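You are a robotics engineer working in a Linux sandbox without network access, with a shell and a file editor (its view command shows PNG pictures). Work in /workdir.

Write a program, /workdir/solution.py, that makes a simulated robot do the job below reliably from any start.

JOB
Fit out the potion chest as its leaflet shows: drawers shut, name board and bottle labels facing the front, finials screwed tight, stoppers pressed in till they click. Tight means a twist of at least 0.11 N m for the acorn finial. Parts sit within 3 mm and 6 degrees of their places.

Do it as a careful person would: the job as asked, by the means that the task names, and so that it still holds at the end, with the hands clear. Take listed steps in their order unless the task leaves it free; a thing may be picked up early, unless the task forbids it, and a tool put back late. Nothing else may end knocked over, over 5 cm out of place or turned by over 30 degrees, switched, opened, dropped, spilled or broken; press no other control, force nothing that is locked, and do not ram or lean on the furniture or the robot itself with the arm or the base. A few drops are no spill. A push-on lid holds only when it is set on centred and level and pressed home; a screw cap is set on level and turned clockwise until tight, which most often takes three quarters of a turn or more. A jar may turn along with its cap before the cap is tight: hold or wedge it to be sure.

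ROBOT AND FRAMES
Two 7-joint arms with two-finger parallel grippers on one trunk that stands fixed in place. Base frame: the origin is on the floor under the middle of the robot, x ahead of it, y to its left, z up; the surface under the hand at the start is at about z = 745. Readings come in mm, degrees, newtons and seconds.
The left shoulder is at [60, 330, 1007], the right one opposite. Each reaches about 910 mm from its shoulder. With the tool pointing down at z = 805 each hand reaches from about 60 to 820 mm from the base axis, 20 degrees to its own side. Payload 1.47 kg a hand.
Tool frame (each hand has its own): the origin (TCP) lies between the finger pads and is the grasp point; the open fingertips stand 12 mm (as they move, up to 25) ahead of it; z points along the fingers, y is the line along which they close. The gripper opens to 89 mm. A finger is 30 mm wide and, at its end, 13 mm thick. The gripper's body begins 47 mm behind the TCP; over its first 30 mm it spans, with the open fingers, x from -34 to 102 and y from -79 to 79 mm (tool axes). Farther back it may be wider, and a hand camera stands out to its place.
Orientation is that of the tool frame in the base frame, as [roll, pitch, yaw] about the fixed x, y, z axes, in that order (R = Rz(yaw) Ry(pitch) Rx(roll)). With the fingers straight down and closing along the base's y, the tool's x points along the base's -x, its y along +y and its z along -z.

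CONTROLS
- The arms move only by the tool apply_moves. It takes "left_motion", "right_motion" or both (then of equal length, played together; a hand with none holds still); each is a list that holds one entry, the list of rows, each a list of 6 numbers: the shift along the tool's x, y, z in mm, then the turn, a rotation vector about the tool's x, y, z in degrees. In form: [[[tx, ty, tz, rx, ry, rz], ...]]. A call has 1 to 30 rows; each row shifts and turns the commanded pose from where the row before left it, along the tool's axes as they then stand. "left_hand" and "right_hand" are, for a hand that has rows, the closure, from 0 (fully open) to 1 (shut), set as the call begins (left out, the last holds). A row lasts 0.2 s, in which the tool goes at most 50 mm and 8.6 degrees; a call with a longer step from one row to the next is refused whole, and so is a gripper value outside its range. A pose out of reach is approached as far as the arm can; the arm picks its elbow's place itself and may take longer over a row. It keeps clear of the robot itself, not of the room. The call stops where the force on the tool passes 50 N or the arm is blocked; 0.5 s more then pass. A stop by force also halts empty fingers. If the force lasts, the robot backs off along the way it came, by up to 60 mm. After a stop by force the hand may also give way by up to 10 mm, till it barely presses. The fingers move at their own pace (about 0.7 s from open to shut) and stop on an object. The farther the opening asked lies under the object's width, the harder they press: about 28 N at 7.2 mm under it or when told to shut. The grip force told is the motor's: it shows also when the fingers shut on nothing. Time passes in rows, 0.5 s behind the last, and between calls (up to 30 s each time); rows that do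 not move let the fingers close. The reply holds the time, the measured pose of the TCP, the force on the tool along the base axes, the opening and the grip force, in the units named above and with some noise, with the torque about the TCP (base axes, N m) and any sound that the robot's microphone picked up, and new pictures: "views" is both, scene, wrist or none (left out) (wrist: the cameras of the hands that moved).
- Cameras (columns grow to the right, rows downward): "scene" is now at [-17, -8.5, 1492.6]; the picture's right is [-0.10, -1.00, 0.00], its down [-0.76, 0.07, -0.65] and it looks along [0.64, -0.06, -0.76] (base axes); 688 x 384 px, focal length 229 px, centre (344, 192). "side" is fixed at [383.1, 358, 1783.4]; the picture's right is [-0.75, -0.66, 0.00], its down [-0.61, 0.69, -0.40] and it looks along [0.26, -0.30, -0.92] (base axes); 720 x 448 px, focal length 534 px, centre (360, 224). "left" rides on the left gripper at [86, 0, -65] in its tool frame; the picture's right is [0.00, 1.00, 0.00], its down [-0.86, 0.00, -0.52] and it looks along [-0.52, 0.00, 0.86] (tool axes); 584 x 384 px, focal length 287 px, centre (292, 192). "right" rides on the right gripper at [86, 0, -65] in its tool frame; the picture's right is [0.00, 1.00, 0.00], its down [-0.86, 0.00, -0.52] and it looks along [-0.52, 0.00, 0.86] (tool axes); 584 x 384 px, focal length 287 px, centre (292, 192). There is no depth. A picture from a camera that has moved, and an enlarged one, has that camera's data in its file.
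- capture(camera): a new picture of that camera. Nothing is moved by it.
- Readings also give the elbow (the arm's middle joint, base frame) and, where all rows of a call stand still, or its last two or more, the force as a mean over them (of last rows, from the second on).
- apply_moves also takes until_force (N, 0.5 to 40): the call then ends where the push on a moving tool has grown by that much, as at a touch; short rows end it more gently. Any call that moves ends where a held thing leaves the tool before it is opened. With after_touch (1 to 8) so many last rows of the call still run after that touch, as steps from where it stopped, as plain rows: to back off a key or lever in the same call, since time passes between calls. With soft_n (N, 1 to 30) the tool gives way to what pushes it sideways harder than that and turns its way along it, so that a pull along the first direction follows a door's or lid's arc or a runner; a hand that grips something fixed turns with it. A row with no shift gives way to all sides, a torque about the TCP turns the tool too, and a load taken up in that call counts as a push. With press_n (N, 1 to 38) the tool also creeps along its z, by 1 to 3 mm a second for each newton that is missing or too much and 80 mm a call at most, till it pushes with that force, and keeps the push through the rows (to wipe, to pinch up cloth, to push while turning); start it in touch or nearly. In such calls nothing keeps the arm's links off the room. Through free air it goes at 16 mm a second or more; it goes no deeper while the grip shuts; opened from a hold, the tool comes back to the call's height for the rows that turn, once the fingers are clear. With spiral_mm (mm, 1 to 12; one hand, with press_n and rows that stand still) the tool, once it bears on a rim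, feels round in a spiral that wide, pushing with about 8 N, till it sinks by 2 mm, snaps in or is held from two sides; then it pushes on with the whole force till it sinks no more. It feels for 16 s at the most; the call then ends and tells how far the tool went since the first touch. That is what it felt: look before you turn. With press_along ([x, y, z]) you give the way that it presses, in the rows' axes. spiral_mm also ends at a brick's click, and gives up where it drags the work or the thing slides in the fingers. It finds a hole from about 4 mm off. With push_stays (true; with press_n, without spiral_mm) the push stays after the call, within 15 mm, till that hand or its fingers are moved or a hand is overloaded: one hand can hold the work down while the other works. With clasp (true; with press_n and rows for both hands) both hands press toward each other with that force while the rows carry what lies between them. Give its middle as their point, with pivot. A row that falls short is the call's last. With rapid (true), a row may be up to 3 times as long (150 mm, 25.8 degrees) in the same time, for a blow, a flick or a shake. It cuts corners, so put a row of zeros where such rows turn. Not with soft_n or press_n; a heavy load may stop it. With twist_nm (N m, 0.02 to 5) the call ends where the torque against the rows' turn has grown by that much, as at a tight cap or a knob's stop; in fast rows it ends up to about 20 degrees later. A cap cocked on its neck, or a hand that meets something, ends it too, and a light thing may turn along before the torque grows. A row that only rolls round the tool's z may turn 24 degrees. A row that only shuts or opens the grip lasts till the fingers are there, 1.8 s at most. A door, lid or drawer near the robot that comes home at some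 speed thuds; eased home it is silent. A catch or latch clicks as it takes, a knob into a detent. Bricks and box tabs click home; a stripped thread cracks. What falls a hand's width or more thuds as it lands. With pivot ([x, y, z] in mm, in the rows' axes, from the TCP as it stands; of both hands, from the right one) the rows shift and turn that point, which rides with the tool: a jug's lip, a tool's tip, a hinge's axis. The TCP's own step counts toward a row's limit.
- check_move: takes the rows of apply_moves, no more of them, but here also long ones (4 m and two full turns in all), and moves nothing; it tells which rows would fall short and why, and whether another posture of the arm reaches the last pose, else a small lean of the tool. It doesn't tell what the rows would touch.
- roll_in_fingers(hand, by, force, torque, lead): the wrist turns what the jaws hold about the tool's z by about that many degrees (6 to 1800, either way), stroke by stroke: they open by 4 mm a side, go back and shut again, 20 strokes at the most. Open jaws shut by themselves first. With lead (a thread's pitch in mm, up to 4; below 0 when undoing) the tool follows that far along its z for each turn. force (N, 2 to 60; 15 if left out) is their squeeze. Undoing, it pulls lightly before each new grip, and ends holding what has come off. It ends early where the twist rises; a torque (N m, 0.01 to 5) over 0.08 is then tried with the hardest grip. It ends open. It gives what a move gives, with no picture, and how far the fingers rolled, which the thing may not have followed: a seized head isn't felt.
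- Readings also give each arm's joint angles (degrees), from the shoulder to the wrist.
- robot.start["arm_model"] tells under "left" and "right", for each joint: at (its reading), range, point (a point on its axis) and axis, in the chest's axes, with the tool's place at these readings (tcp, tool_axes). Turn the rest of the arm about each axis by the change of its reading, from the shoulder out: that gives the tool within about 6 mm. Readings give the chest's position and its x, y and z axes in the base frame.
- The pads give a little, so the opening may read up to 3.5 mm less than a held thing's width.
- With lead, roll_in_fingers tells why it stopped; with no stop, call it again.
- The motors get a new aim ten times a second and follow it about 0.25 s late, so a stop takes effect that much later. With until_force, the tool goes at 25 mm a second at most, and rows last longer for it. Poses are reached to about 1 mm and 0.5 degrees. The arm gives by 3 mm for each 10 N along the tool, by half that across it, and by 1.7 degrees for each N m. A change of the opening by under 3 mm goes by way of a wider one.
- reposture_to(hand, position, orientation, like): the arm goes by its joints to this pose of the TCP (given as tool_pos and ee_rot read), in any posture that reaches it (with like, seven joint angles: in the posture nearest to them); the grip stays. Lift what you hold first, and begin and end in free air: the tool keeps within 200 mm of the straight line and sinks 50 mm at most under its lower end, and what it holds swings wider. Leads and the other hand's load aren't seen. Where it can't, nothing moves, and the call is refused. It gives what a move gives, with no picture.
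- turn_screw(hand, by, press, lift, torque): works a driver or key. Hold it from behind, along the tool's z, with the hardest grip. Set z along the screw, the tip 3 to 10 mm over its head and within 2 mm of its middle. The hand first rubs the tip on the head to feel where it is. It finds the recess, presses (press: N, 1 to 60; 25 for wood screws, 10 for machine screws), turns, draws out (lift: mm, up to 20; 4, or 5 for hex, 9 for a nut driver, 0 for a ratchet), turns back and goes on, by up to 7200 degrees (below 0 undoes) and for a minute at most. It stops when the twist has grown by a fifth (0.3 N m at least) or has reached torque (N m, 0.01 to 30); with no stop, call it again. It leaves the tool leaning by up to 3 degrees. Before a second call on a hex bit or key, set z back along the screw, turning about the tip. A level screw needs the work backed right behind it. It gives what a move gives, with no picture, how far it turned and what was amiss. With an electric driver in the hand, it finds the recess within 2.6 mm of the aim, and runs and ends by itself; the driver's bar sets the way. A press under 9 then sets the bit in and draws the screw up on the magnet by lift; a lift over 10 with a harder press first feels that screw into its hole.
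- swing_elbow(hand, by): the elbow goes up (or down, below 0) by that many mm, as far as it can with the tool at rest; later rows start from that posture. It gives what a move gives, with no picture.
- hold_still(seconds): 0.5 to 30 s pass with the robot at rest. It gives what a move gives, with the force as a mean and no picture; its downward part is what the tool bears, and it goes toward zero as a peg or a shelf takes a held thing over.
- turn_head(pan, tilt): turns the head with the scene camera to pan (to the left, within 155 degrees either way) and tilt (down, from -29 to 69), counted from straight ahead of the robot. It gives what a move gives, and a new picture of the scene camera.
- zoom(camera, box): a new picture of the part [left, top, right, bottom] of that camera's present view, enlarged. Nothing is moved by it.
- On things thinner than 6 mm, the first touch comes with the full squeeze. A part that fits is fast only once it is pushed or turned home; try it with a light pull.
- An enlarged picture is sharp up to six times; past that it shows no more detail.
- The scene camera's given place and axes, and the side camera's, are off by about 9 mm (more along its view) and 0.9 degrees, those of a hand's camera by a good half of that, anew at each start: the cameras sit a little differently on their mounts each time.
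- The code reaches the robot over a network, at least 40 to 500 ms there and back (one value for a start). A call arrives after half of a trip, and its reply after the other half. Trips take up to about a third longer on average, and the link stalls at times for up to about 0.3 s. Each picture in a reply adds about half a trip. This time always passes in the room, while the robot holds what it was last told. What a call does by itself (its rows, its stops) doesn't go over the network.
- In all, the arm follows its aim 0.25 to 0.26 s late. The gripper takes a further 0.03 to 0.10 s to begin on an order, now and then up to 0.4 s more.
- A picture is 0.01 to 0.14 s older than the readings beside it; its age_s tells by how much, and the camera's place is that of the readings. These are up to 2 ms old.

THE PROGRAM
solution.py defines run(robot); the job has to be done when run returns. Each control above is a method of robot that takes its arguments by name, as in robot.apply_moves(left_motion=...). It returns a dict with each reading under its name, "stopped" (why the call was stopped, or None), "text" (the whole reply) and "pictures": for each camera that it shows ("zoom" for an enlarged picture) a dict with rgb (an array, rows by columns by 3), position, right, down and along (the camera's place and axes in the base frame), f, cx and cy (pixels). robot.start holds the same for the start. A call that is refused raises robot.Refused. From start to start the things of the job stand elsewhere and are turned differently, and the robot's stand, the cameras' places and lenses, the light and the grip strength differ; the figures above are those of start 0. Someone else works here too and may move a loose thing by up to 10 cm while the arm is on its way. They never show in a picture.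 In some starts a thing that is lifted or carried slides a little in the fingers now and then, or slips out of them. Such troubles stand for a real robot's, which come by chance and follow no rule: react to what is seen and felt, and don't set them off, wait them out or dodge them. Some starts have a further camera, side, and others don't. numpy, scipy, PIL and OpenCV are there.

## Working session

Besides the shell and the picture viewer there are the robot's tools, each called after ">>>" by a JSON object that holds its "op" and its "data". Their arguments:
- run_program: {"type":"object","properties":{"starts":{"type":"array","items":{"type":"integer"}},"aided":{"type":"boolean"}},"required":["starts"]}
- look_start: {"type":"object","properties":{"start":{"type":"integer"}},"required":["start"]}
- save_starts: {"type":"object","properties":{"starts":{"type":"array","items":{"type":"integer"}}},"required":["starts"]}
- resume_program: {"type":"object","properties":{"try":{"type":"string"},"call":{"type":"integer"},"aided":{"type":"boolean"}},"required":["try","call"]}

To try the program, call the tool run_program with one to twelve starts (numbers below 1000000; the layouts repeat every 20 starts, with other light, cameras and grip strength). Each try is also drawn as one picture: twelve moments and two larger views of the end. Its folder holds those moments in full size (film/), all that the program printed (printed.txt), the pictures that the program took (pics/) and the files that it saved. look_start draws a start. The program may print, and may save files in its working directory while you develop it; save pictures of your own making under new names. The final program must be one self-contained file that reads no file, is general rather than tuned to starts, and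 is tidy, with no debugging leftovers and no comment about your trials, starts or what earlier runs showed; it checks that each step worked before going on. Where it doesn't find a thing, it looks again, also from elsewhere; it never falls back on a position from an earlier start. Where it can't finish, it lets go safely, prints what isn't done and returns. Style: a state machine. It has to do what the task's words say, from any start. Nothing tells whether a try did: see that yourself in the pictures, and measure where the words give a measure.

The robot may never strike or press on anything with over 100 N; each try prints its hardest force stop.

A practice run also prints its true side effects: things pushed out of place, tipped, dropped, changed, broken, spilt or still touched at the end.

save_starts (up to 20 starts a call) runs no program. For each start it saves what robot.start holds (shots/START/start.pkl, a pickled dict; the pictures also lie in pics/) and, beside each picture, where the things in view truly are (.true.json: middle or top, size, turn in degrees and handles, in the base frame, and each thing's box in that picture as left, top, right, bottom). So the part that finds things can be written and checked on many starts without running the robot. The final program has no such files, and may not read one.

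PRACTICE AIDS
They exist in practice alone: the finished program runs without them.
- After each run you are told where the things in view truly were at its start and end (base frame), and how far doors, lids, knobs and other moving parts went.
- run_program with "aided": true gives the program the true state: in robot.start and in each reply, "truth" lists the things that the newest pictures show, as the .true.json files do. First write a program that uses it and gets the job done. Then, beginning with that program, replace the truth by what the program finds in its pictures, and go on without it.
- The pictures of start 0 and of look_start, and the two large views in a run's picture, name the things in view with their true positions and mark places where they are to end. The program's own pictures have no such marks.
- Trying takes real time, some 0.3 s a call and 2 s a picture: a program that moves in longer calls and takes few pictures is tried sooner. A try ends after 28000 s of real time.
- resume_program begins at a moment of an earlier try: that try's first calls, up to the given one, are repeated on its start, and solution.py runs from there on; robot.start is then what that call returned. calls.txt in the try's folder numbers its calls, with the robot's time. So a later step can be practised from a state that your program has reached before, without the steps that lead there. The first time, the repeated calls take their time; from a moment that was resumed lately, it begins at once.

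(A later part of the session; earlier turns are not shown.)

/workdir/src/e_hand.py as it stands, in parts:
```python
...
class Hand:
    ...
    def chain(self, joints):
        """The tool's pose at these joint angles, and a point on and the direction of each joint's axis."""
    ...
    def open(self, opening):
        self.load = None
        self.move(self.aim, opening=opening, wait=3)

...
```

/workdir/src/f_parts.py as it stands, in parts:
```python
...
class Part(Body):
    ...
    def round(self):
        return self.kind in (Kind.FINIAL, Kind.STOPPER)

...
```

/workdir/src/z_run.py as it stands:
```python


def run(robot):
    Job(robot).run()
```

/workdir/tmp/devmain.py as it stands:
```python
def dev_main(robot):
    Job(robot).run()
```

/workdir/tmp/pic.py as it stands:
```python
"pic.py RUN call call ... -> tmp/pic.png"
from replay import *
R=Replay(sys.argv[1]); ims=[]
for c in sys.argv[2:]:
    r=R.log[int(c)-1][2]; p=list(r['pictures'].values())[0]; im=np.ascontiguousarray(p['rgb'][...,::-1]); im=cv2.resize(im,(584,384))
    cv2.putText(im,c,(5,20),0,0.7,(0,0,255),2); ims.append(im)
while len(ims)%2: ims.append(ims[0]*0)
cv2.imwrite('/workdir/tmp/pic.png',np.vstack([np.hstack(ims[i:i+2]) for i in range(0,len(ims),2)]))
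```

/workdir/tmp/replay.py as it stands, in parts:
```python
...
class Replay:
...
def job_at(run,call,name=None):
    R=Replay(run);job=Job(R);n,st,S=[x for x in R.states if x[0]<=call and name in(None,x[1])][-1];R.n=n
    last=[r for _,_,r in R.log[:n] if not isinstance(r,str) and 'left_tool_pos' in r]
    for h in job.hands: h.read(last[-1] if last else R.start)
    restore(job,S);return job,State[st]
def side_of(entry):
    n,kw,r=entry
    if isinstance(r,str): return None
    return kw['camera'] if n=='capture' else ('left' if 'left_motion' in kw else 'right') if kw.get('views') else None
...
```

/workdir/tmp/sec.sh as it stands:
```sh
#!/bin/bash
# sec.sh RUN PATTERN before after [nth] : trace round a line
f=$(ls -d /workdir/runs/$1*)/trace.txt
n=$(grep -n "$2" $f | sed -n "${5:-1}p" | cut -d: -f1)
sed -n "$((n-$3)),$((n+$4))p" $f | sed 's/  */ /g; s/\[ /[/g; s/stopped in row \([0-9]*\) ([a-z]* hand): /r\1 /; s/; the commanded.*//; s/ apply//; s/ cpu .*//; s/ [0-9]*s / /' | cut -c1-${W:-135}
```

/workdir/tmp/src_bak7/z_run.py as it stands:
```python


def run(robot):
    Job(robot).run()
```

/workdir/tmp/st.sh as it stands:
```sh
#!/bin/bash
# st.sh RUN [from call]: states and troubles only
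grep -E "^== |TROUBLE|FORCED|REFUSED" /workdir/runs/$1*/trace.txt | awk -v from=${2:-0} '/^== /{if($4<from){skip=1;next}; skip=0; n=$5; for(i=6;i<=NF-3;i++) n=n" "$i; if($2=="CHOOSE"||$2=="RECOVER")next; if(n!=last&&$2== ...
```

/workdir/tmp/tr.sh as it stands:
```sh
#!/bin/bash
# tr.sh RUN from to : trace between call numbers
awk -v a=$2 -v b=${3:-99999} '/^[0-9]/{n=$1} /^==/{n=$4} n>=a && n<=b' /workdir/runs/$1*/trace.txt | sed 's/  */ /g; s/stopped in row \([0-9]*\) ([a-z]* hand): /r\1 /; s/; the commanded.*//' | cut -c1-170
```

View /workdir/tmp/pic.png

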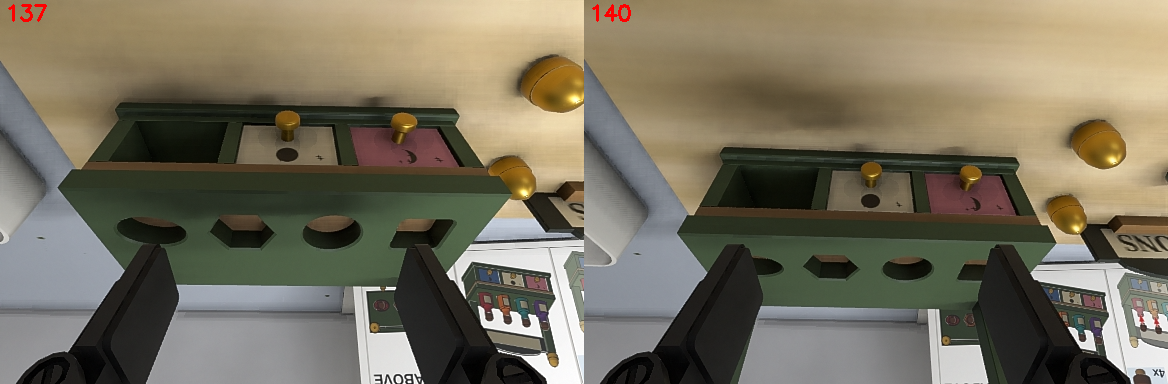

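```bash
cd /workdir/tmp; W=210 ./sec.sh 041_start157 "orange bottle slipped" 22 44 1 | grep -v "fit chest"; n=$(grep -A12 "orange bottle slipped" ../runs/041_start157/trace.txt | grep capture | head -1 | cut -d' ' -f1); echo $n
```

```text
342 repos l [482.7 283.6 912.5] F [0.3 -0.1 0.3] w 43.5 J7 40.6 
343 capture left 
 fit orange bottle 1.21 [-0.45 0.43 -0. ] [0. -0. 1.04] @ [482.45 283.36 789.11] 124.9
== GRASP call 343 orange bottle left
344 l [482.9 282.6 913.3] F [-1. -0.3 0.3] w 43.5 J7 41.6 
345 l [482.6 283.5 835.5] F [0.2 0.2 -0.1] w 43.5 J7 41.1 3.0 
346 capture left [('orange potio', [482.0, 283.0, 789.0], 124.0, 0)] 
 fit orange bottle 1.23 [0.04 0.57 0. ] [-0. -0. 0.59] @ [481.96 283.07 789.11] 125.5
347 l [482.2 282.5 835.4] F [0.4 0.1 -0.4] w 43.5 J7 41.8 
348 l [482.7 283.3 834.7] F [0.2 -0.6 0.2] w 19.1 J7 41.1 
== LIFT call 348 orange bottle left
349 l [482.3 283.4 913.5] F [0.2 0.3 -0.7] w 19.6 J7 41.5 12 
350 capture left [('orange potio', [482.0, 283.0, 856.0], 122.0, 1)] 
 fit orange bottle 0.52 [0.16 -0.47 -0. ] [-0.02 0. -2.19] @ [481.66 283.58 867.71] 123.3
 fit orange bottle 0.71 [0.16 0.7 -5.74] [-6.4 0.09 -2.14] @ [480.7 282.9 861.97] 123.4
 fit orange bottle 0.92 [0.31 1.51 -6.42] [4.61 0.19 -0.49] @ [479.88 282.73 855.42] 122.9
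 hold [-1.45 -0.51 12.29] [-0.15 1.79 2.65] true-est [1.89 1. -0.58] 1 2
== ALIGN call 350 orange bottle left
351 repos l [481.8 283.3 994. ] F [0.2 0.1 -0.7] w 19.6 J7 41.6 
352 repos l [482.3 283.1 1073.4] F [0.6 -0.3 -0.6] w 19.6 J7 41.6 
353 repos l [498.8 -115.6 1073.5] F [0.8 0.3 -0.6] w 19.6 J7 -130.3 
354 repos l [498.8 -115.2 1012.3] F [0.5 -0.3 0.8] w 0.0 J7 -129.7 ['heard: thud', 'stopped (left hand): the held thing left the tool
 TROUBLE the orange bottle slipped out of the fingers
== RECOVER call 354 orange bottle left
355 l [498.7 -115.4 1012.1] F [-0.1 0. -0.3] w 12.0 J7 -129.7 
== CHOOSE call 355 orange bottle left
== SEARCH call 355 orange bottle left
356 l [498.7 -115.5 1012.1] F [-0.3 -0.3 -0.8] w 88.2 J7 -129.7 
357 repos l [465.8 -112.6 945.6] F [-0.9 -0.4 -0.3] w 88.2 J7 -126.1 
358 capture left 
 fit orange bottle 0.16 [0.14 0.11 2.98] [0. 0.08 -1.01] @ [503.58 -115.93 856.64] -90.3
 fit orange bottle 0.31 [0.04 -0.03 6.06] [-0.8 -0.8 -1.58] @ [503.13 -115.91 859.38] -91.0
 fit orange bottle 0.33 [0.28 -0.16 0.8 ] [1.42 -0.01 -1.32] @ [502.98 -116.18 860.19] -92.3
359 repos l [466.2 -112. 965.8] F [0.3 0.4 0. ] w 88.2 J7 -126.8 
360 repos l [521.5 272.5 1056.4] F [0.5 -0.6 -0.3] w 88.2 J7 -128.5 
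361 repos l [330.4 490.4 1096.9] F [0.8 0.6 -0.5] w 88.2 J7 -130.3 
362 r [330.2 -490. 1096.8] F [-0.3 1.4 0.2] w 88.5 J7 -130.0 
363 repos r [409.5 -328.4 1107. ] F [-0.6 0.7 0.4] w 88.5 J7 -139.5 
364 repos r [387.4 -128.1 1120.9] F [0.2 0.6 0.2] w 88.5 J7 -148.5 
365 capture right 
 fit orange bottle 1.03 [-1.38 1.56 -0. ] [0. -0. 141.19] @ [621.41 -113.26 780.11] 153.2
 fit orange bottle 1.27 [-0.02 0.11 -4.36] [-6.68 -3.86 119.85] @ [613.27 -113.78 759.9 ] -83.6
== CHOOSE call 365 orange bottle right
== APPROACH call 365 orange bottle right
366 r [387.5 -128.1 1121.3] F [0.7 0.2 0.3] w 42.0 J7 -148.5 
367 repos r [615. -113.8 972.9] F [0.4 -1. -0.1] w 42.0 J7 13.1 
368 repos r [614.5 -113.7 912.9] F [1.2 -0.4 0.4] w 42.0 J7 12.2 
369 repos r [614.2 -113.8 853.2] F [0.4 -0.5 0.1] w 42.0 J7 11.7 
370 capture right [('orange potio', [558.0, -121.0, 847.0], -82.0, 90)] 
 fit orange bottle -0.71 [0.35 0.61 -3.51] [-1.52 0.88 0. ] @ [616.83 -114.08 759.9 ] -81.9
 fit orange bottle 1.09 [6.14 0.11 0.48] [8.69 5.01 119.75] @ [199.11 -163.95 768.9 ] -23.3
== CHOOSE call 370 orange bottle right
== APPROACH call 370 orange bottle right
371 repos r [615. -114.5 953. ] F [0.2 0. 0.3] w 42.0 J7 12.8 
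372 repos r [330.2 -489.9 1096.9] F [0. -0.9 -0.9] w 42.0 J7 -130.4 
373 l [329.6 489.8 1096.5] F [-0.9 -0.1 1.3] w 41.8 J7 -130.3 
374 repos l [467.5 168.9 1016.6] F [-0.4 -0.7 0.3] w 41.8 J7 -77.9 
375 REFUSED reposture_to it found no way there; nothing moved
376 l [273.9 -135.1 888.1] F [-0.1 -0.5 0.4] w 41.8 J7 -28.5 10 
377 l [229.8 -159.6 867.7] F [0.2 -0.5 0.4] w 41.8 J7 -22.1 10 ['left hand out of reach, approached as far as the arm can: row 5 (row 5']
 TROUBLE the left arm was stopped on its way
== RECOVER call 377 orange bottle left
378 l [229.6 -159.5 867.6] F [0.1 -0.4 -0.4] w 54.2 J7 -22.3 
== CHOOSE call 378 orange bottle left
== APPROACH call 378 orange bottle left
358
```

```bash
cd /workdir/tmp; W=170 ./sec.sh 041_start164 "stopper is not between" 42 26 1 | grep -v "fit chest"
```

```text
395 repos r [324.6 -116.7 872.6] F [0.8 -0.4 0.4] w 28.4 J7 4.6 
396 capture right 
 fit purple bottle's stopper 1.61 [0.88 -0.74 0. ] [-0. 0. 3.24] @ [324.85 -116.06 769.85] 126.8
== GRASP call 396 purple bottle's stopper right
397 r [325.3 -116. 872.7] F [0.2 0.5 0.2] w 28.4 J7 4.6 
398 r [325.1 -116.4 794.2] F [0.7 -0.5 -1. ] w 28.4 J7 4.8 3.0 
399 capture right [('cork stopper', [325.0, -116.0, 770.0], 91.0, 0), ('cork stopper', [326.0, -176.0, 770.0], 91.0, 0)] 
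 fit purple bottle's stopper 0.98 [-0.3 0.28 0. ] [-0. 0. 1.07] @ [324.79 -116.47 769.85] 124.6
400 r [325.3 -116.6 794.2] F [-0.9 -0.5 -0.9] w 28.4 J7 4.8 
401 r [325.3 -116.6 794.2] F [0.8 -0.8 -0.2] w 28.4 J7 4.3 
402 r [325.5 -115.6 794.4] F [-0.6 -0.6 0.6] w 20.8 J7 3.9 
== LIFT call 402 purple bottle's stopper right
403 r [324.8 -115.4 873. ] F [-0.1 0.1 -0.4] w 20.8 J7 3.5 12 
404 capture right [('cork stopper', [324.0, -116.0, 849.0], 90.0, 0)] 
 fit purple bottle's stopper 0.91 [0.44 0.36 0. ] [-0.03 0. -0. ] @ [323.45 -116.11 848.15] 124.6
 fit purple bottle's stopper 1.00 [0.41 -0.01 0.37] [-0.95 0.01 0.01] @ [323.77 -115.92 848.52] 124.7
 hold [-0.36 -0.44 -0. ] [-0. 0.03 0. ] true-est [0.51 0.22 -0.85] 0 0
405 r [381.3 -136.4 857.2] F [-0.6 0.1 -0.1] w 20.8 J7 -2.0 
406 r [381.1 -136.3 857.2] F [-0.3 0. 0.2] w 49.7 J7 -2.0 
407 r [325. -114.5 873. ] F [-0.3 -0.9 -0.2] w 49.7 J7 5.0 
 FORCED DROP purple bottle's stopper
== RECOVER call 407 purple bottle's stopper right
408 r [325. -114.6 872.7] F [-0.3 -0.5 0.5] w 61.7 J7 4.9 
== CHOOSE call 408 purple bottle's stopper right
== SEARCH call 408 purple bottle's stopper right
409 r [325. -114.6 872.8] F [-0.7 0.3 0.1] w 88.7 J7 4.9 
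410 repos r [263.4 -119.9 999.6] F [0.1 -0.5 0.1] w 88.7 J7 -110.2 
411 capture right 
 fit purple bottle's stopper 1.15 [2.24 -0.15 -0. ] [0. 0. 2.15] @ [348.52 -185.53 769.85] 2.2
 fit purple bottle's stopper 1.35 [0.62 -0. -2.1 ] [-0. -7. -0.] @ [357.14 -189.6 764.5 ] 67.0
== CHOOSE call 411 purple bottle's stopper right
== APPROACH call 411 purple bottle's stopper right
412 r [263.5 -119.8 999.4] F [-0.3 -1. 0.4] w 31.5 J7 -110.1 
413 repos r [364.4 -188.6 858.9] F [-0.3 -0.4 -0.7] w 31.5 J7 17.4 
414 capture right 
 fit purple bottle's stopper 1.23 [0.43 0. 0.56] [0. 0.46 -0. ] @ [356.79 -188.98 764.5 ] 66.5
== GRASP call 414 purple bottle's stopper right
415 r [363.6 -188.1 859. ] F [-0.1 0. 0.1] w 31.5 J7 17.9 
416 r [364.1 -188.4 780.6] F [0. 0.1 -0.3] w 31.5 J7 18.1 3.0 
417 capture right [('cork stopper', [357.0, -189.0, 764.0], -114.0, 90), ('cork stopper', [326.0, -176.0, 770.0], 91.0, 0), ('cork stopper', [327.0, -236.0, 770.0], 91.0,
 fit purple bottle's stopper 0.05 [1.01 -0. 0.59] [0. 7.7 -0. ] @ [356.65 -187.82 764.5 ] 58.8
 in_sight purple bottle's stopper -0.13 0.99
 TROUBLE the purple bottle's stopper is not between the fingers
== RECOVER call 417 purple bottle's stopper right
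418 r [363.9 -188.4 781. ] F [0.6 -0.2 -0.7] w 43.7 J7 18.1 
419 r [364.2 -188.4 840. ] F [0.2 0.4 0.6] w 43.7 J7 17.7 12 
== CHOOSE call 419 purple bottle's stopper right
== SEARCH call 419 purple bottle's stopper right
420 r [364.2 -188.3 839.9] F [-0.7 0. -0.6] w 88.9 J7 17.7 
421 repos r [288.1 -194.6 955.1] F [0.2 -0.1 -0.1] w 88.9 J7 -153.2 
422 capture right 
 fit purple bottle's stopper 1.06 [0.91 0.92 0. ] [0. -0. 3.18] @ [348.01 -188.15 769.85] 3.2
 fit purple bottle's stopper 1.40 [0.37 -0. -1.47] [-0. 8.65 0. ] @ [357.13 -189.14 764.5 ] 66.4
== CHOOSE call 422 purple bottle's stopper right
== APPROACH call 422 purple bottle's stopper right
423 r [288.1 -194.5 955.3] F [0.2 0.3 -0.1] w 31.4 J7 -153.1 
424 repos r [364. -188.2 858.9] F [0. 0.8 0.7] w 31.4 J7 18.4 
425 capture right 
 fit purple bottle's stopper 1.31 [-0.01 0. 0.18] [0. -0.17 -0. ] @ [356.96 -189.07 764.5 ] 66.5
== GRASP call 425 purple bottle's stopper right
426 r [364. -188.3 859. ] F [-0.3 -0.5 0.8] w 31.4 J7 18.3 
427 r [363.9 -187.2 780.1] F [0.5 0.4 0.1] w 31.4 J7 18.9 3.0 
428 capture right [('cork stopper', [357.0, -189.0, 764.0], -114.0, 90), ('cork stopper', [326.0, -176.0, 770.0], 91.0, 0), ('cork stopper', [327.0, -236.0, 770.0], 91.0,
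 fit purple bottle's stopper 0.32 [-0.1 -0. 0.25] [0. 1.61 -0. ] @ [356.69 -189.06 764.5 ] 64.9
 in_sight purple bottle's stopper -0.11 0.99
 TROUBLE the purple bottle's stopper is not between the fingers
== RECOVER call 428 purple bottle's stopper right
429 r [364.7 -187.6 780.2] F [0.1 0.1 0.4] w 43.6 J7 18.8 
430 r [365.2 -188.6 840.1] F [0.7 0.1 -0.1] w 43.6 J7 18.2 12 
```

```bash
cd /workdir/tmp; grep -h -B2 "not between the fingers" ../runs/03[3-9]*/trace.txt ../runs/041*/trace.txt | grep -E "fit|in_sight" | awk '{if($1=="fit"){for(i=2;i<=NF;i++) if($i ~ /^-?[0-9]\.[0-9][0-9]$/){printf "%s %s ", $(i-1), $i; break}} else print "| "$(NF-1), $NF}' | sort | tr '\n' ';'; echo; echo SLIDES; grep -h -A12 "^== LIFT" ../runs/03[3-9]*/trace.txt ../runs/041*/trace.txt | awk '/^== LIFT/{p=$(NF-3); on=1; next} /^==/{on=0} on&&/hold/{s=$0; gsub(/[][]/," ",s); split(s,a," "); if(a[4]>2.5||a[4]<-2.5||a[2]>2.5||a[2]<-2.5) printf "%s x%.0f z%.0f r%.0f; ", p,a[2],a[4],a[6]}'; echo; for r in 163 168 169 165; do ./st.sh 041_start$r | grep stopper | sed "s/<TROUBLE the [a-z]* bottle's stopper/</g" | cut -c1-420; done
```

```text
drawer -0.77 | -0.96 1.00;drawer -0.80 | -0.95 1.00;stopper -0.07 | -0.13 1.00;stopper 0.00 stopper -0.63 stopper -0.60 stopper -0.56 stopper -0.52 finial -0.19 drawer -0.96 drawer -0.34 finial -0.11 finial 0.00 finial 0.00 finial 0.00 finial 0.00 finial 0.00 finial 0.00 finial 0.00 finial 0.00 finial 0.00 finial 0.00 finial -0.00 finial -0.00 finial -0.05 finial -0.01 finial 0.00 finial 0.00 finial 0.00 finial 0.00 finial 0.00 finial 0.00 finial 0.00 finial 0.00 finial -0.13 | -0.40 1.00;stopper 0.05 | -0.13 0.99;stopper 0.07 | -0.12 1.00;stopper 0.10 | -0.12 1.00;stopper 0.18 | -0.10 0.99;stopper 0.20 | 0.14 1.00;stopper 0.28 | 0.15 1.00;stopper 0.29 | -0.12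 0.97;stopper 0.30 | -0.09 1.00;stopper 0.32 | -0.11 0.99;stopper 0.33 | -0.08 0.99;stopper 0.37 | 0.17 1.00;stopper 0.39 | -0.11 0.84;
SLIDES
finial x3 z0 r-0; drawer x0 z13 r-1; finial x-4 z6 r1; finial x5 z-3 r21; finial x-4 z5 r-12; finial x-5 z7 r-9; finial x-1 z4 r-6; finial x-11 z8 r-4; finial x-3 z4 r4; bottle x0 z7 r8; finial x-4 z4 r5; finial x3 z0 r-0; bottle x-1 z6 r5; bottle x-3 z6 r7; drawer x-7 z-1 r0; drawer x-8 z14 r-5; bottle x-0 z5 r7; bottle x-1 z12 r2; 
[purple bottle's stopper] APP383r GRA LIF <FORCED DROP purple bottle's stopper> SEA APP402r GRA LIF ALI <420 REFUSED reposture_to it found no way there; nothing moved> INS APP435r GRA PRE CHE 
[teal bottle's stopper] APP454r GRA LIF <FORCED DROP teal bottle's stopper> SEA APP472r GRA LIF ALI INS APP492r GRA PRE CHE 
[orange bottle's stopper] APP508r GRA LIF <FORCED DROP orange bottle's stopper> SEA APP533r GRA < is not between the fingers> SEA APP553r GRA < is not between the fingers> SEA APP573r APP576r APP579r APP582r APP585r APP588r GRA < is not between the fingers> SEA APP608r APP611r APP614r GIV FIN 
[purple bottle's stopper] APP366l GRA LIF <FORCED DROP purple bottle's stopper> SEA <TROUBLE the right arm was stopped on its way> SEA APP432l < is not where it was> SEA APP491l < is not where it was> SEA APP535r < is not where it was> SEA <TROUBLE the right arm was stopped on its way> SEA APP588l < is not where it was> SEA <TROUBLE the right arm was stopped on its way> SEA <TROUBLE the right arm was stopped on its w
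[purple bottle's stopper] APP371r GRA LIF <FORCED DROP purple bottle's stopper> SEA APP523l GRA LIF UNL SEA APP543r GRA LIF ALI INS PRE CHE 
[teal bottle's stopper] APP570r GRA LIF <FORCED DROP teal bottle's stopper> SEA APP587r GRA LIF ALI INS APP610r GRA PRE CHE 
[orange bottle's stopper] APP627r GRA LIF <FORCED DROP orange bottle's stopper> SEA APP688r SEA APP771r < is not where it was> SEA APP825r < is not where it was> SEA GIV FIN 
[purple bottle's stopper] APP358r GRA LIF <FORCED DROP purple bottle's stopper> SEA APP379r GRA LIF ALI INS APP404l GRA PRE < did not click> APP423r GRA PRE CHE 
[teal bottle's stopper] APP439r GRA LIF <FORCED DROP teal bottle's stopper> SEA APP456r APP459r GRA LIF ALI INS APP481r GRA PRE CHE 
[orange bottle's stopper] APP497r GRA LIF <FORCED DROP orange bottle's stopper> SEA APP515r GRA LIF ALI INS APP542l GRA PRE CHE 
[red bottle's stopper] APP559r GRA LIF <FORCED DROP red bottle's stopper> SEA GIV FIN 
```

```bash
cd /workdir/tmp; ./tr.sh 041_start163 530 616 | grep -E "fit orange|^==|cork|TROUBLE" | grep -v "CHOOSE\|RECOVER" | cut -c1-130 | head -48; grep -A14 "FORCED DROP" ../runs/041_start168/trace.txt | grep -E "capture|fit" | head -5; python pic.py 041_start163 539 576; cp pic.png p1.png; n=$(grep -A14 "FORCED DROP" ../runs/041_start168/trace.txt | grep capture | head -1 | cut -d' ' -f1); python - <<E
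from replay import *
R=Replay('041_start168'); C=[i+1 for i,e in enumerate(R.log) if i+1>=$n and side_of(e)][:2]; print(C)
os.system('python pic.py 041_start168 '+' '.join(map(str,C)))
cv2.imwrite('pic.png',np.vstack([cv2.imread('p1.png'),cv2.imread('pic.png')]))
E
```

```text
 fit orange bottle's stopper 0.90 [-1.08 1.32 0. ] [0. 0. 0.1] @ [ 443.64 -305.43 767.31] 0.1
 fit orange bottle's stopper 1.05 [ 1.24 0. -1.47] [ 0. -17.39 0. ] @ [ 452.41 -307.73 764.46] 92.4
== APPROACH call 533 orange bottle's stopper right cpu 136
 fit orange bottle's stopper 0.94 [-0.06 0. 1.8 ] [ 0. 1.68 -0. ] @ [ 450.61 -307.87 764.46] 90.7
 fit orange bottle's stopper 0.92 [-0.17 0.28 -0. ] [-0. -0. -0.46] @ [ 450.32 -307.59 767.31] -0.5
 fit orange bottle's stopper 0.97 [-0.07 0. 1.74] [ 0. -0.52 -0. ] @ [ 450.63 -307.88 764.46] 90.5
 fit orange bottle's stopper 0.53 [ 0.59 -0. -1.15] [-0. -9.51 -0. ] @ [ 344.62 -196.31 776.46] 114.5
== GRASP call 536 orange bottle's stopper right cpu 138
539 capture right [('cork stopper', [451.0, -308.0, 765.0], 80.0, 62)] 
 fit orange bottle's stopper 0.20 [ 0.38 -0. 0.84] [ 0. 0.9 -0. ] @ [ 449.77 -307.5 764.46] 89.8
 TROUBLE the orange bottle's stopper is not between the fingers
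== SEARCH call 541 orange bottle's stopper right cpu 138
 fit orange bottle's stopper 0.90 [-0.18 0.83 0. ] [-0. 0. -3.06] @ [ 442.63 -305.53 767.31] -3.1
 fit orange bottle's stopper 1.05 [ 0.52 0. -1.96] [ 0. -19.87 0. ] @ [ 452.78 -307.84 764.46] 94.9
 fit orange bottle's stopper 0.80 [-1.28 0.78 -0. ] [-0. 0. -1.37] @ [ 444.17 -304.67 767.31] -1.4
 fit orange bottle's stopper 0.92 [-0.48 0. -3.66] [ 0. -10.07 0. ] @ [ 452.83 -310.84 764.46] 70.1
 fit orange bottle's stopper 0.85 [-1.62 1.51 0. ] [-0. 0. 0.54] @ [ 444.04 -305.34 767.31] 0.5
 fit orange bottle's stopper 1.04 [ 0.51 0. -2.57] [ 0. -20.12 0. ] @ [ 452.66 -307.6 764.46] 95.1
== APPROACH call 553 orange bottle's stopper right cpu 148
 fit orange bottle's stopper 1.04 [0.2 0. 1.51] [ 0. 5.01 -0. ] @ [ 451.13 -307.53 764.46] 90.1
 fit orange bottle's stopper 0.98 [ 0.63 0.3 -0. ] [-0. -0. -0.55] @ [ 450.5 -307.25 767.31] -0.6
 fit orange bottle's stopper 1.03 [-0.21 0. 1.38] [ 0. -0.26 -0. ] @ [ 451.12 -307.53 764.46] 90.3
== GRASP call 556 orange bottle's stopper right cpu 150
559 capture right [('cork stopper', [451.0, -308.0, 765.0], 80.0, 62)] 
 fit orange bottle's stopper 0.28 [ 0.29 -0. 0.47] [0. 1.36 0. ] @ [ 450.66 -307.24 764.46] 88.7
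 TROUBLE the orange bottle's stopper is not between the fingers
== SEARCH call 561 orange bottle's stopper right cpu 150
 fit orange bottle's stopper 0.88 [-0.6 1.05 -0. ] [-0. -0. -2.95] @ [ 443.39 -305.68 767.31] -3.0
 fit orange bottle's stopper 1.10 [ 0.65 0. -2.39] [ 0. -21.12 0. ] @ [ 453.43 -307.95 764.46] 96.1
 fit orange bottle's stopper 0.89 [-2.04 2.31 -0. ] [-0. -0. -1.32] @ [ 444.28 -304.38 767.31] -1.3
 fit orange bottle's stopper 0.89 [-0.57 -0. -4.06] [ 0. -13.16 0. ] @ [ 453.02 -310.5 764.46] 73.2
 fit orange bottle's stopper 0.96 [-2.09 1.41 0. ] [-0. 0. 3.56] @ [ 443.84 -305.7 767.31] 3.6
 fit orange bottle's stopper 1.10 [ 1.21 -0. -2.14] [ 0. -21.89 0. ] @ [ 452.46 -307.75 764.46] 96.9
== APPROACH call 573 orange bottle's stopper right cpu 159
 fit orange bottle's stopper 0.92 [0.41 0. 1.66] [ 0. 4.69 -0. ] @ [ 450.77 -307.55 764.46] 92.2
 fit orange bottle's stopper 0.93 [ 0.65 0.46 -0. ] [-0. -0. -1.85] @ [ 450.48 -307.24 767.31] -1.8
 fit orange bottle's stopper 0.91 [-0.16 0. 1.69] [ 0. -2.15 -0. ] @ [ 450.76 -307.54 764.46] 92.1
 fit orange bottle's stopper 0.30 [-2.13 -0. -3.68] [ 0. 4.64 -0. ] @ [ 341.51 -296.93 776.46] -4.6
 fit orange bottle's stopper 0.90 [ 6.03 -0. 3.46] [ 0. 6.38 -0. ] @ [ 343.39 -361.26 776.46] -171.4
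== APPROACH call 576 orange bottle's stopper right cpu 162
 fit orange bottle's stopper 0.84 [-2.08 -1.74 -0. ] [-0. 0. -3.26] @ [ 449.86 -309.88 767.31] 33.6
 fit orange bottle's stopper 0.84 [-0.22 0.64 0. ] [-0. -0. -1.05] @ [ 449.94 -309.84 767.31] -1.0
 fit orange bottle's stopper 1.02 [0.59 0. 1.98] [-0. -4.32 0. ] @ [ 450.66 -307.82 764.46] 79.3
== APPROACH call 579 orange bottle's stopper right cpu 166
 fit orange bottle's stopper 0.95 [ 0.29 0. -0.04] [-0. -8.73 0. ] @ [ 450.76 -307.54 764.46] 88.0
 fit orange bottle's stopper 0.95 [0.16 0.37 0. ] [ 0. -0. 0.55] @ [ 450.21 -307.76 767.31] 0.6
 fit orange bottle's stopper 0.96 [-0.28 -0. 2.18] [0. 1.88 0. ] @ [ 450.75 -307.54 764.46] 88.1
 fit orange bottle's stopper 1.08 [ 4.06 0. -1.84] [-0. 4.12 0. ] @ [ 355.73 -383.95 776.46] 25.9
387 capture right  
390 capture right  
      fit purple bottle's stopper 0.86 [-0.02 -0.   -0.94] [-0.    5.13  0.  ] @ [393.93 -88.26 771.03] 69.9
[387, 390]
```

View /workdir/tmp/pic.png

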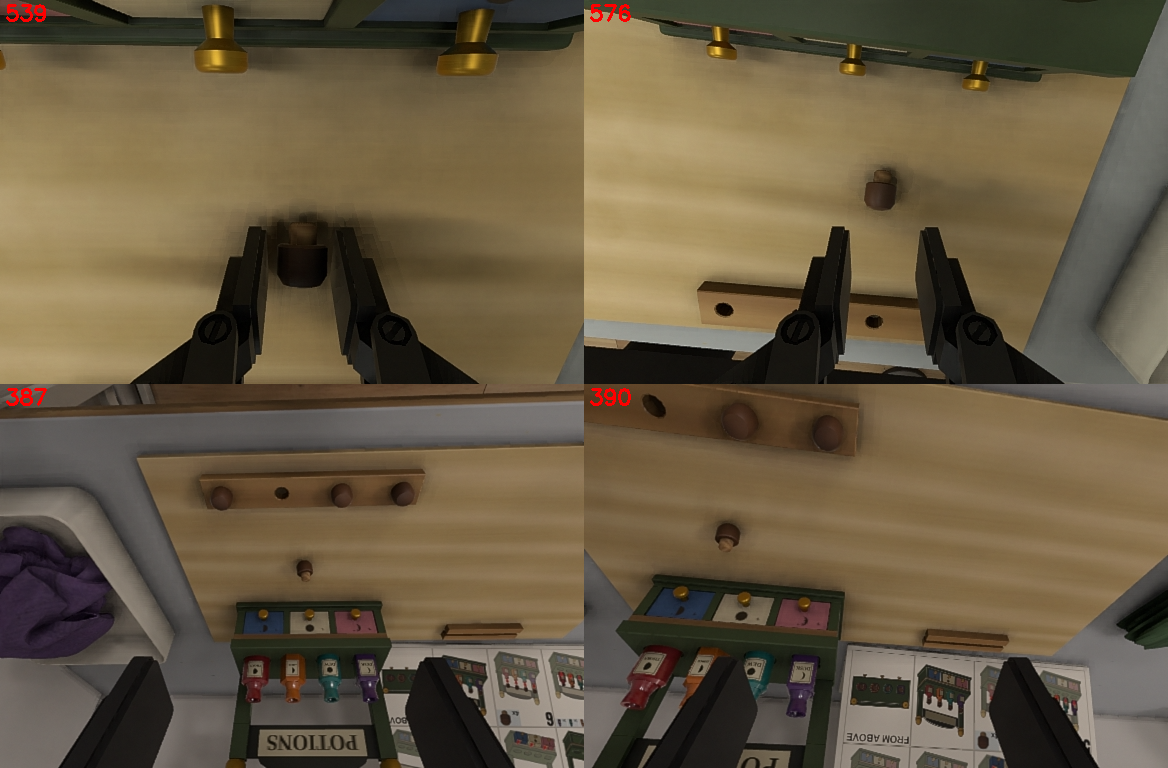

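```bash
cd /workdir/tmp; ./tr.sh 041_start169 371 390 | grep -E "cork|FORCED" | cut -c1-150; echo ...; ./tr.sh 041_start169 515 552 | grep -v "fit chest" | cut -c1-140 | head -44; echo ...; ./tr.sh 041_start169 627 700 | grep -E "cork|FORCED|^==|fit .* (1\.|0\.[7-9])" | grep -v "fit chest"| cut -c1-150 | head -30
```

```text
377 capture right [('cork stopper', [328.0, -113.0, 770.0], 92.0, 0)] 
381 capture right [('cork stopper', [327.0, -113.0, 849.0], 91.0, 0)] 
 FORCED DROP purple bottle's stopper
...
515 1448s apply r [ 329.7 -489.9 1096.7] F [ 1.1 -0.3 -0.8] w 88.4 J7 -129.9 
516 1451s repos r [ 518. -338.3 1096.3] F [-1. -0.1 0.3] w 88.4 J7 -93.1 
517 1452s repos r [ 568.8 -37.5 1015.3] F [ 0.1 -0.4 -0.8] w 88.4 J7 -54.9 
518 capture right 
519 1459s repos r [ 517.4 -338.5 1097.4] F [0. 0.3 0. ] w 88.4 J7 -93.0 
520 1462s repos r [ 330.1 -489.8 1096.8] F [-0.4 -0.4 -0.2] w 88.4 J7 -130.6 
521 1463s apply l [ 330.1 489.9 1097. ] F [-1. -0.3 -0.7] w 88.6 J7 -130.4 
522 1468s repos l [360.6 255.7 946.2] F [ 0.6 -0.6 -0.2] w 88.6 J7 82.0 
523 capture left 
 fit purple bottle's stopper 1.03 [-5.61 -0. -0.12] [ 0. 14.42 -0. ] @ [ 336.63 -281.98 776.61] 75.6
== CHOOSE call 523 purple bottle's stopper left cpu 164
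== APPROACH call 523 purple bottle's stopper left cpu 168
524 1479s repos l [ 330. 490.2 1096.9] F [ 0.1 -0.5 0.6] w 88.6 J7 -130.3 
525 1482s apply r [ 330. -489.6 1097. ] F [-0.1 -0.3 0.4] w 34.3 J7 -130.6 
526 1484s repos r [ 336.8 -281.6 871.4] F [ 0.1 -0.2 0.1] w 34.3 J7 -65.9 
527 capture right 
 fit purple bottle's stopper 0.76 [-7.23 -0. -3.48] [ 0. -0.98 -0. ] @ [ 338.2 -289.84 776.61] 76.6
== GRASP call 527 purple bottle's stopper right cpu 168
528 1486s apply r [ 337.6 -289.5 871.6] F [ 0.5 -0.4 -0.2] w 34.3 J7 -68.1 
529 1490s apply r [ 338.1 -289.9 793.1] F [-0.5 -0.1 0.2] w 34.3 J7 -68.0 3.0 
530 capture right [('cork stopper', [331.0, -233.0, 770.0], 92.0, 0), ('cork stopper', [333.0, -293.0, 770.0], 92.0, 0)] 
 fit purple bottle's stopper 0.62 [0.34 0. 0.33] [ 0. 10.82 -0. ] @ [ 337.96 -289.44 776.61] 65.7
531 1492s apply r [ 338.4 -290.1 792.1] F [-0.6 0.5 0.5] w 34.3 J7 -61.9 
532 1493s apply r [ 337.4 -288.8 793.2] F [-0.2 0.5 0. ] w 34.3 J7 -59.1 
533 1494s apply r [ 337.4 -288.8 793.1] F [ 0.4 -0.1 -0.6] w 34.3 J7 -58.3 
534 1495s apply r [ 337.5 -288.8 793.1] F [0. 0.5 1.1] w 34.3 J7 -58.2 
535 1497s apply r [ 337. -288.7 793. ] F [-2.3 1.3 -0.2] w 21.1 J7 -58.3 
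== LIFT call 535 purple bottle's stopper right cpu 168
536 1501s apply r [ 339.2 -291. 870.1] F [ 0.7 0.3 -1. ] w 21.1 J7 -58.5 12 
== UNLOAD call 536 purple bottle's stopper right cpu 168
537 1502s repos r [ 405.2 -279.2 890.8] F [ 0.2 -0.3 -0.1] w 21.1 J7 -67.2 
538 1508s apply r [ 404.5 -278.8 789.6] F [ 0. -0.4 1. ] w 21.1 J7 -67.6 3.0 ['r27 TOUCH
539 1510s apply r [ 404.5 -278.8 789.6] F [ 0.3 0.2 -0.4] w 30.5 J7 -68.0 
540 1512s apply r [ 404.8 -280.1 866.8] F [-0.5 0.3 0.2] w 30.5 J7 -67.7 
== CHOOSE call 540 purple bottle's stopper right cpu 168
== SEARCH call 540 purple bottle's stopper right cpu 168
541 1514s apply r [ 404.7 -279.7 866.8] F [ 0.4 0.1 -0.3] w 88.9 J7 -67.7 
542 1517s repos r [ 337.4 -265.2 915. ] F [-0.3 0.6 -0.3] w 88.9 J7 -154.2 
543 capture right 
 fit purple bottle's stopper 1.40 [0.33 0.08 0. ] [ 0. 0. -1.14] @ [ 402.17 -283.69 767.46] -1.1
== CHOOSE call 543 purple bottle's stopper right cpu 168
== APPROACH call 543 purple bottle's stopper right cpu 169
544 1520s apply r [ 337.6 -265.3 914.9] F [-0.3 0. -0.4] w 45.2 J7 -154.2 
545 1524s repos r [ 402.4 -283.7 870.2] F [-0.1 0.6 -0.1] w 45.2 J7 8.6 
...
 fit teal bottle's stopper 1.57 [ 0.32 -0.02 0.27] [-0.02 0.04 -0.76] @ [ 556.17 -170.74 892.35] -88.8
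 fit teal bottle's stopper 1.60 [-0.15 -0.09 -0.44] [-0.23 0.51 0.07] @ [ 557.06 -170.74 891.58] -98.0
== CHOOSE call 627 teal bottle's stopper right cpu 181
== APPROACH call 627 orange bottle's stopper right cpu 181
 fit orange bottle's stopper 1.49 [ 0.4 -1.14 0. ] [-0. 0. 0.37] @ [ 331.41 -232.84 769.96] 92.1
== GRASP call 630 orange bottle's stopper right cpu 181
633 capture right [('cork stopper', [331.0, -233.0, 770.0], 92.0, 0)] 
 fit orange bottle's stopper 0.83 [-0.07 0.38 0. ] [ 0. 0. -1.21] @ [ 331.04 -232.93 769.96] 90.5
== LIFT call 637 orange bottle's stopper right cpu 181
639 capture right [('cork stopper', [332.0, -231.0, 848.0], 92.0, 0)] 
 fit orange bottle's stopper 0.83 [ 0.56 0.09 -0. ] [-0.01 0. -0. ] @ [ 331.04 -231.56 846.86] 90.5
 fit orange bottle's stopper 0.86 [ 0.55 -0.02 0.15] [-0.43 0.01 0. ] @ [ 331.15 -231.58 847.01] 90.5
 FORCED DROP orange bottle's stopper
== RECOVER call 642 orange bottle's stopper right cpu 182
== CHOOSE call 643 orange bottle's stopper right cpu 182
== SEARCH call 643 orange bottle's stopper right cpu 182
 fit orange bottle's stopper 0.74 [ 6.84 0. -2.71] [0. 2.88 0. ] @ [ 347.59 -244.08 776.61] 27.1
== CHOOSE call 688 orange bottle's stopper right cpu 202
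== APPROACH call 688 orange bottle's stopper right cpu 206
 fit orange bottle's stopper -0.05 [-3.05 -0. 1.94] [ 0. -18.08 -0. ] @ [ 343.99 -243.74 776.61] 45.2
 fit orange bottle's stopper 0.72 [ 0.51 -0. -0.57] [-0. -8.49 -0. ] @ [ 342.7 -184.84 776.61] -21.5
== CHOOSE call 694 orange bottle's stopper left cpu 209
== SEARCH call 694 orange bottle's stopper left cpu 209
```

```bash
cd /workdir/tmp; for k in 1 2; do W=230 ./sec.sh 041_start168 "arm was stopped" 4 0 $k; done; grep -n -A4 "^def lying\|^def tilt_of\|^def spun" ../src/a_head.py; sed -n '/^def patches/,$p' ../src/d_vision.py; grep -n "lying(" ../src/*.py
```

```text
418 repos l [329.7 490.3 1096.9] F [0.2 0.2 0.4] w 88.4 J7 -130.7 
419 r [330.2 -489.1 1096.8] F [-0.2 -0.4 0.1] w 89.1 J7 -130.3 
420 repos r [329.4 -270.7 1027.7] F [-0.4 0.2 0.5] w 89.1 J7 -116.6 
421 repos r [206.9 -135.4 954.7] F [0.2 0.3 -0.3] w 89.1 J7 -104.4 ['the right forearm leant on something, up to 14 N', 'stops so far: 1', 'stopped (right hand): the arm was blocked
 TROUBLE the right arm was stopped on its way
573 repos l [329.8 489.7 1096.6] F [-0.2 0.4 0.4] w 88.8 J7 -130.0 ['stops so far: 3']
574 r [330.6 -489.6 1096.9] F [-0.5 -0.3 0.1] w 88.9 J7 -129.9 ['stops so far: 3']
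575 repos r [330.2 -271. 1028.1] F [0.3 0.4 0.9] w 88.9 J7 -116.9 ['stops so far: 3']
576 repos r [208.4 -136.3 955.4] F [-0.2 -0.5 -0.3] w 88.9 J7 -104.8 ['the right forearm leant on something, up to 20 N', 'stops so far: 4', 'stopped (right hand): the arm was blocked
 TROUBLE the right arm was stopped on its way
40:def lying(place, yaw=0.0):
41-    """The pose of a thing that has fallen on its back."""
42-    return upright(place, yaw) @ pose(turn=(-90, 0, 0))
43-
44-
45:def spun(matrix, angle):
46-    """The pose turned about its own z."""
47-    return matrix @ upright((0, 0, 0), angle)
48-
49-
--
73:def tilt_of(matrix):
74-    """The angle between a pose's z and its parent's."""
75-    return np.degrees(np.arccos(np.clip(matrix[2, 2], -1, 1)))
76-
77-
def patches(shape, view, height, others):
    """The areas of the shape's main colour that no other body explains: each one's size and its middle on a level."""
    mask = np.uint8(colour_table()[view.cells, shape.colours[0]] > 0.5)
    mask = cv2.morphologyEx(mask, cv2.MORPH_OPEN, np.ones((2, 2)))
    alike = [body for body in others if shape.colours[0] in body.shape.colours]
    mask[rows, columns] = np.isinf(view.hidden_behind(view.rays(np.c_[columns, rows] + 0.5), alike))
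    _, _, stats, middles = cv2.connectedComponentsWithStats(cv2.morphologyEx(mask, cv2.MORPH_CLOSE, np.ones((5, 5))))
    points = view.on_level(view.rays(middles[1:]), height)
    sizes = [area / (shape.radius * view.scale(point)) ** 2 for area, point in zip(stats[1:, cv2.CC_STAT_AREA], points)]
    return [(size, point) for size, point in zip(sizes, points) if 0.08 < size < 10]


def judge(shape, poses, views, others, reach):
    """The best of the poses by the views' colours: its agreement, its share in sight and the pose, shifted."""
    middle = apply(poses[0], shape.middle)
    views = [view for view in views if view.takes_in(shape, poses[0])]
    if not views:
        return 0.0, 0.0, poses[0]
    results = np.array([compare(shape, poses, view, others, reach) for view in views])
    weights = results[..., 1].mean(1) * [view.scale(middle) for view in views] + 1e-6
    means = np.average(results, axis=0, weights=weights)
    best = means[:, 0].argmax()
    return means[best, 0], results[:, best, 1].max(), nudged(poses[best], means[best, 2:])
../src/a_head.py:40:def lying(place, yaw=0.0):
../src/g_scene.py:90:            back = lying(where[:3, 3], np.degrees(np.arctan2(-where[0, 2], where[1, 2])))
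```

```bash
cd /workdir/tmp; python - <<'E'
from replay import *
R=Replay('041_start168')
n,kw,r=R.log[420]; print(kw); print(r['text'][:1200])
job,_=job_at('041_start168',421); h=job.hands[1]
for j in (r['right_joint angles'],kw['like']):
    t,P,_=h.chain(np.array(j)); print(P.round())
import re
# all arm leanings in the recorded runs
for f in sorted(glob.glob('/workdir/runs/0[34]*/trace.txt')):
    for l in open(f):
        if 'leant' in l or 'blocked' in l: print(f[14:26],re.sub(' +',' ',l)[:150].strip())
E
```

```text
{'hand': 'right', 'position': [199.8166144985741, -131.36165127610425, 952.2990165884313], 'orientation': [180.0, 15.000000000000009, 176.88364876106752], 'like': [67.34766639906081, -54.87344084255717, 0.0, 162.9480386988905, -15.303086372440017, 67.55889025947236, -104.17919811085034]}
time: 1207.2
left_tool_pos: [329.6, 490.0, 1096.7]
left_ee_rot: [-179.8, 0.2, -100.1]
left_wrist_force: [-0.2, 0.2, -0.7]
left_wrist_torque: [-0.01, -0.01, 0.0]
left_grip_width: 88.4
left_finger_force: 0.0
left_joint angles: [-30.5, -31.8, -0.2, 124.8, -0.1, 86.7, -130.7]
left_elbow: [-38.5, 275.3, 1281.5]
right_tool_pos: [206.9, -135.4, 954.7]
right_ee_rot: [-179.4, 15.2, 175.0]
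right_wrist_force: [0.2, 0.3, -0.3]
right_wrist_torque: [0.0, 0.01, 0.0]
right_grip_width: 89.1
right_finger_force: 0.1
right_joint angles: [64.9, -54.0, 0.8, 162.1, -15.0, 68.0, -104.4]
right_elbow: [-31.9, -518.2, 1219.1]
the right forearm leant on something, up to 14 N
chest position: [0.0, 0.1, 1006.9]
chest axes: [[1.0, 0.0, 0.0], [0.0, 1.0, 0.0], [0.0, 0.0, 1.0]]
head pan, tilt: [-10.0, 46.6]
stops so far: 1
stopped (right hand): the arm was blocked; the commanded pose is now the measured one
[[  60. -330. 1007.]
 [  60. -330. 1007.]
 [ -40. -545. 1179.]
 [ -28. -516. 1222.]
 [ 118. -199. 1189.]
 [ 118. -199. 1189.]
 [ 168. -130. 1099.]]
[[  60. -330. 1007.]
 [  60. -330. 1007.]
 [ -32. -551. 1175.]
 [ -20. -523. 1218.]
 [ 114. -201. 1186.]
 [ 114. -201. 1186.]
 [ 161. -129. 1097.]]
038_start148 744 1849s repos r [ 207.7 -135.9 948.1] F [-0.7 0. -0.2] w 88.9 J7 -104.4 ['the right forearm leant on something, up to 18 N', 'stops so far: 1', 'sto
038_start148 787 1935s repos r [ 199.4 -131.2 944.9] F [-0.4 0.1 0.6] w 88.9 J7 -104.0 ['the right forearm leant on something, up to 19 N', 'stops so far: 1']
038_start148 789 1942s apply r [ 200.1 -131.2 944.8] F [ 1.1 -0.9 0.6] w 88.9 J7 -104.1 ['the right forearm leant on something, up to 21 N', 'stops so far: 1']
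038_start148 790 1945s repos r [ 588.9 -71. 1046.3] F [ 0. -0.4 0.2] w 88.9 J7 17.7 ['the right forearm leant on something, up to 22 N', 'stops so far: 1']
041_start168 421 1207s repos r [ 206.9 -135.4 954.7] F [ 0.2 0.3 -0.3] w 89.1 J7 -104.4 ['the right forearm leant on something, up to 14 N', 'stops so far: 1', 'st
041_start168 479 1335s repos r [ 204.6 -134.4 955.4] F [ 0.4 -0.3 0.6] w 89.1 J7 -108.1 ['the right forearm leant on something, up to 28 N', 'stops so far: 2', 'st
041_start168 534 1460s repos r [ 206.3 -135. 954.6] F [-0.5 -0.2 -0.5] w 88.5 J7 -104.2 ['the right forearm leant on something, up to 15 N', 'stops so far: 3', 'st
041_start168 576 1558s repos r [ 208.4 -136.3 955.4] F [-0.2 -0.5 -0.3] w 88.9 J7 -104.8 ['the right forearm leant on something, up to 20 N', 'stops so far: 4', 's
041_start168 597 1613s repos r [ 89.4 -120.9 1032.4] F [-0.9 -0.2 0.7] w 88.8 J7 -61.9 ['the right upper arm leant on something, up to 91 N', 'hardest press of bas
041_start168 631 1678s repos r [ 209. -136.2 955.8] F [-0.7 -1.2 -0.1] w 88.8 J7 -104.6 ['the right forearm leant on something, up to 22 N', 'hardest press of base
041_start168 783 2020s repos r [ 207.5 -135.2 955.7] F [-0.5 0.5 -0.6] w 88.7 J7 -104.8 ['the right forearm leant on something, up to 16 N', 'hardest press of base
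```

```bash
cd /workdir; ls; ls src; wc -l src/*; cat build.sh
```

```text
__pycache__
build.sh
pics
runs
shots
solution.py
src
start0
tmp
a_head.py
b_colours.py
c_models.py
d_vision.py
e_hand.py
f_parts.py
g_scene.py
h_paths.py
i_plans.py
j_job.py
z_run.py
   198 src/a_head.py
    82 src/b_colours.py
   122 src/c_models.py
   253 src/d_vision.py
   211 src/e_hand.py
   161 src/f_parts.py
   232 src/g_scene.py
    95 src/h_paths.py
   269 src/i_plans.py
   598 src/j_job.py
     4 src/z_run.py
  2225 total
#!/bin/bash
# build.sh final | dev [main file]
cd /workdir
cat src/[a-y]_*.py > solution.py
if [ "$1" != final ]; then cat tmp/dev.py ${2:-tmp/devmain.py} >> solution.py; else cat src/z_run.py >> solution.py; fi
python -m py_compile solution.py && wc -l solution.py
```

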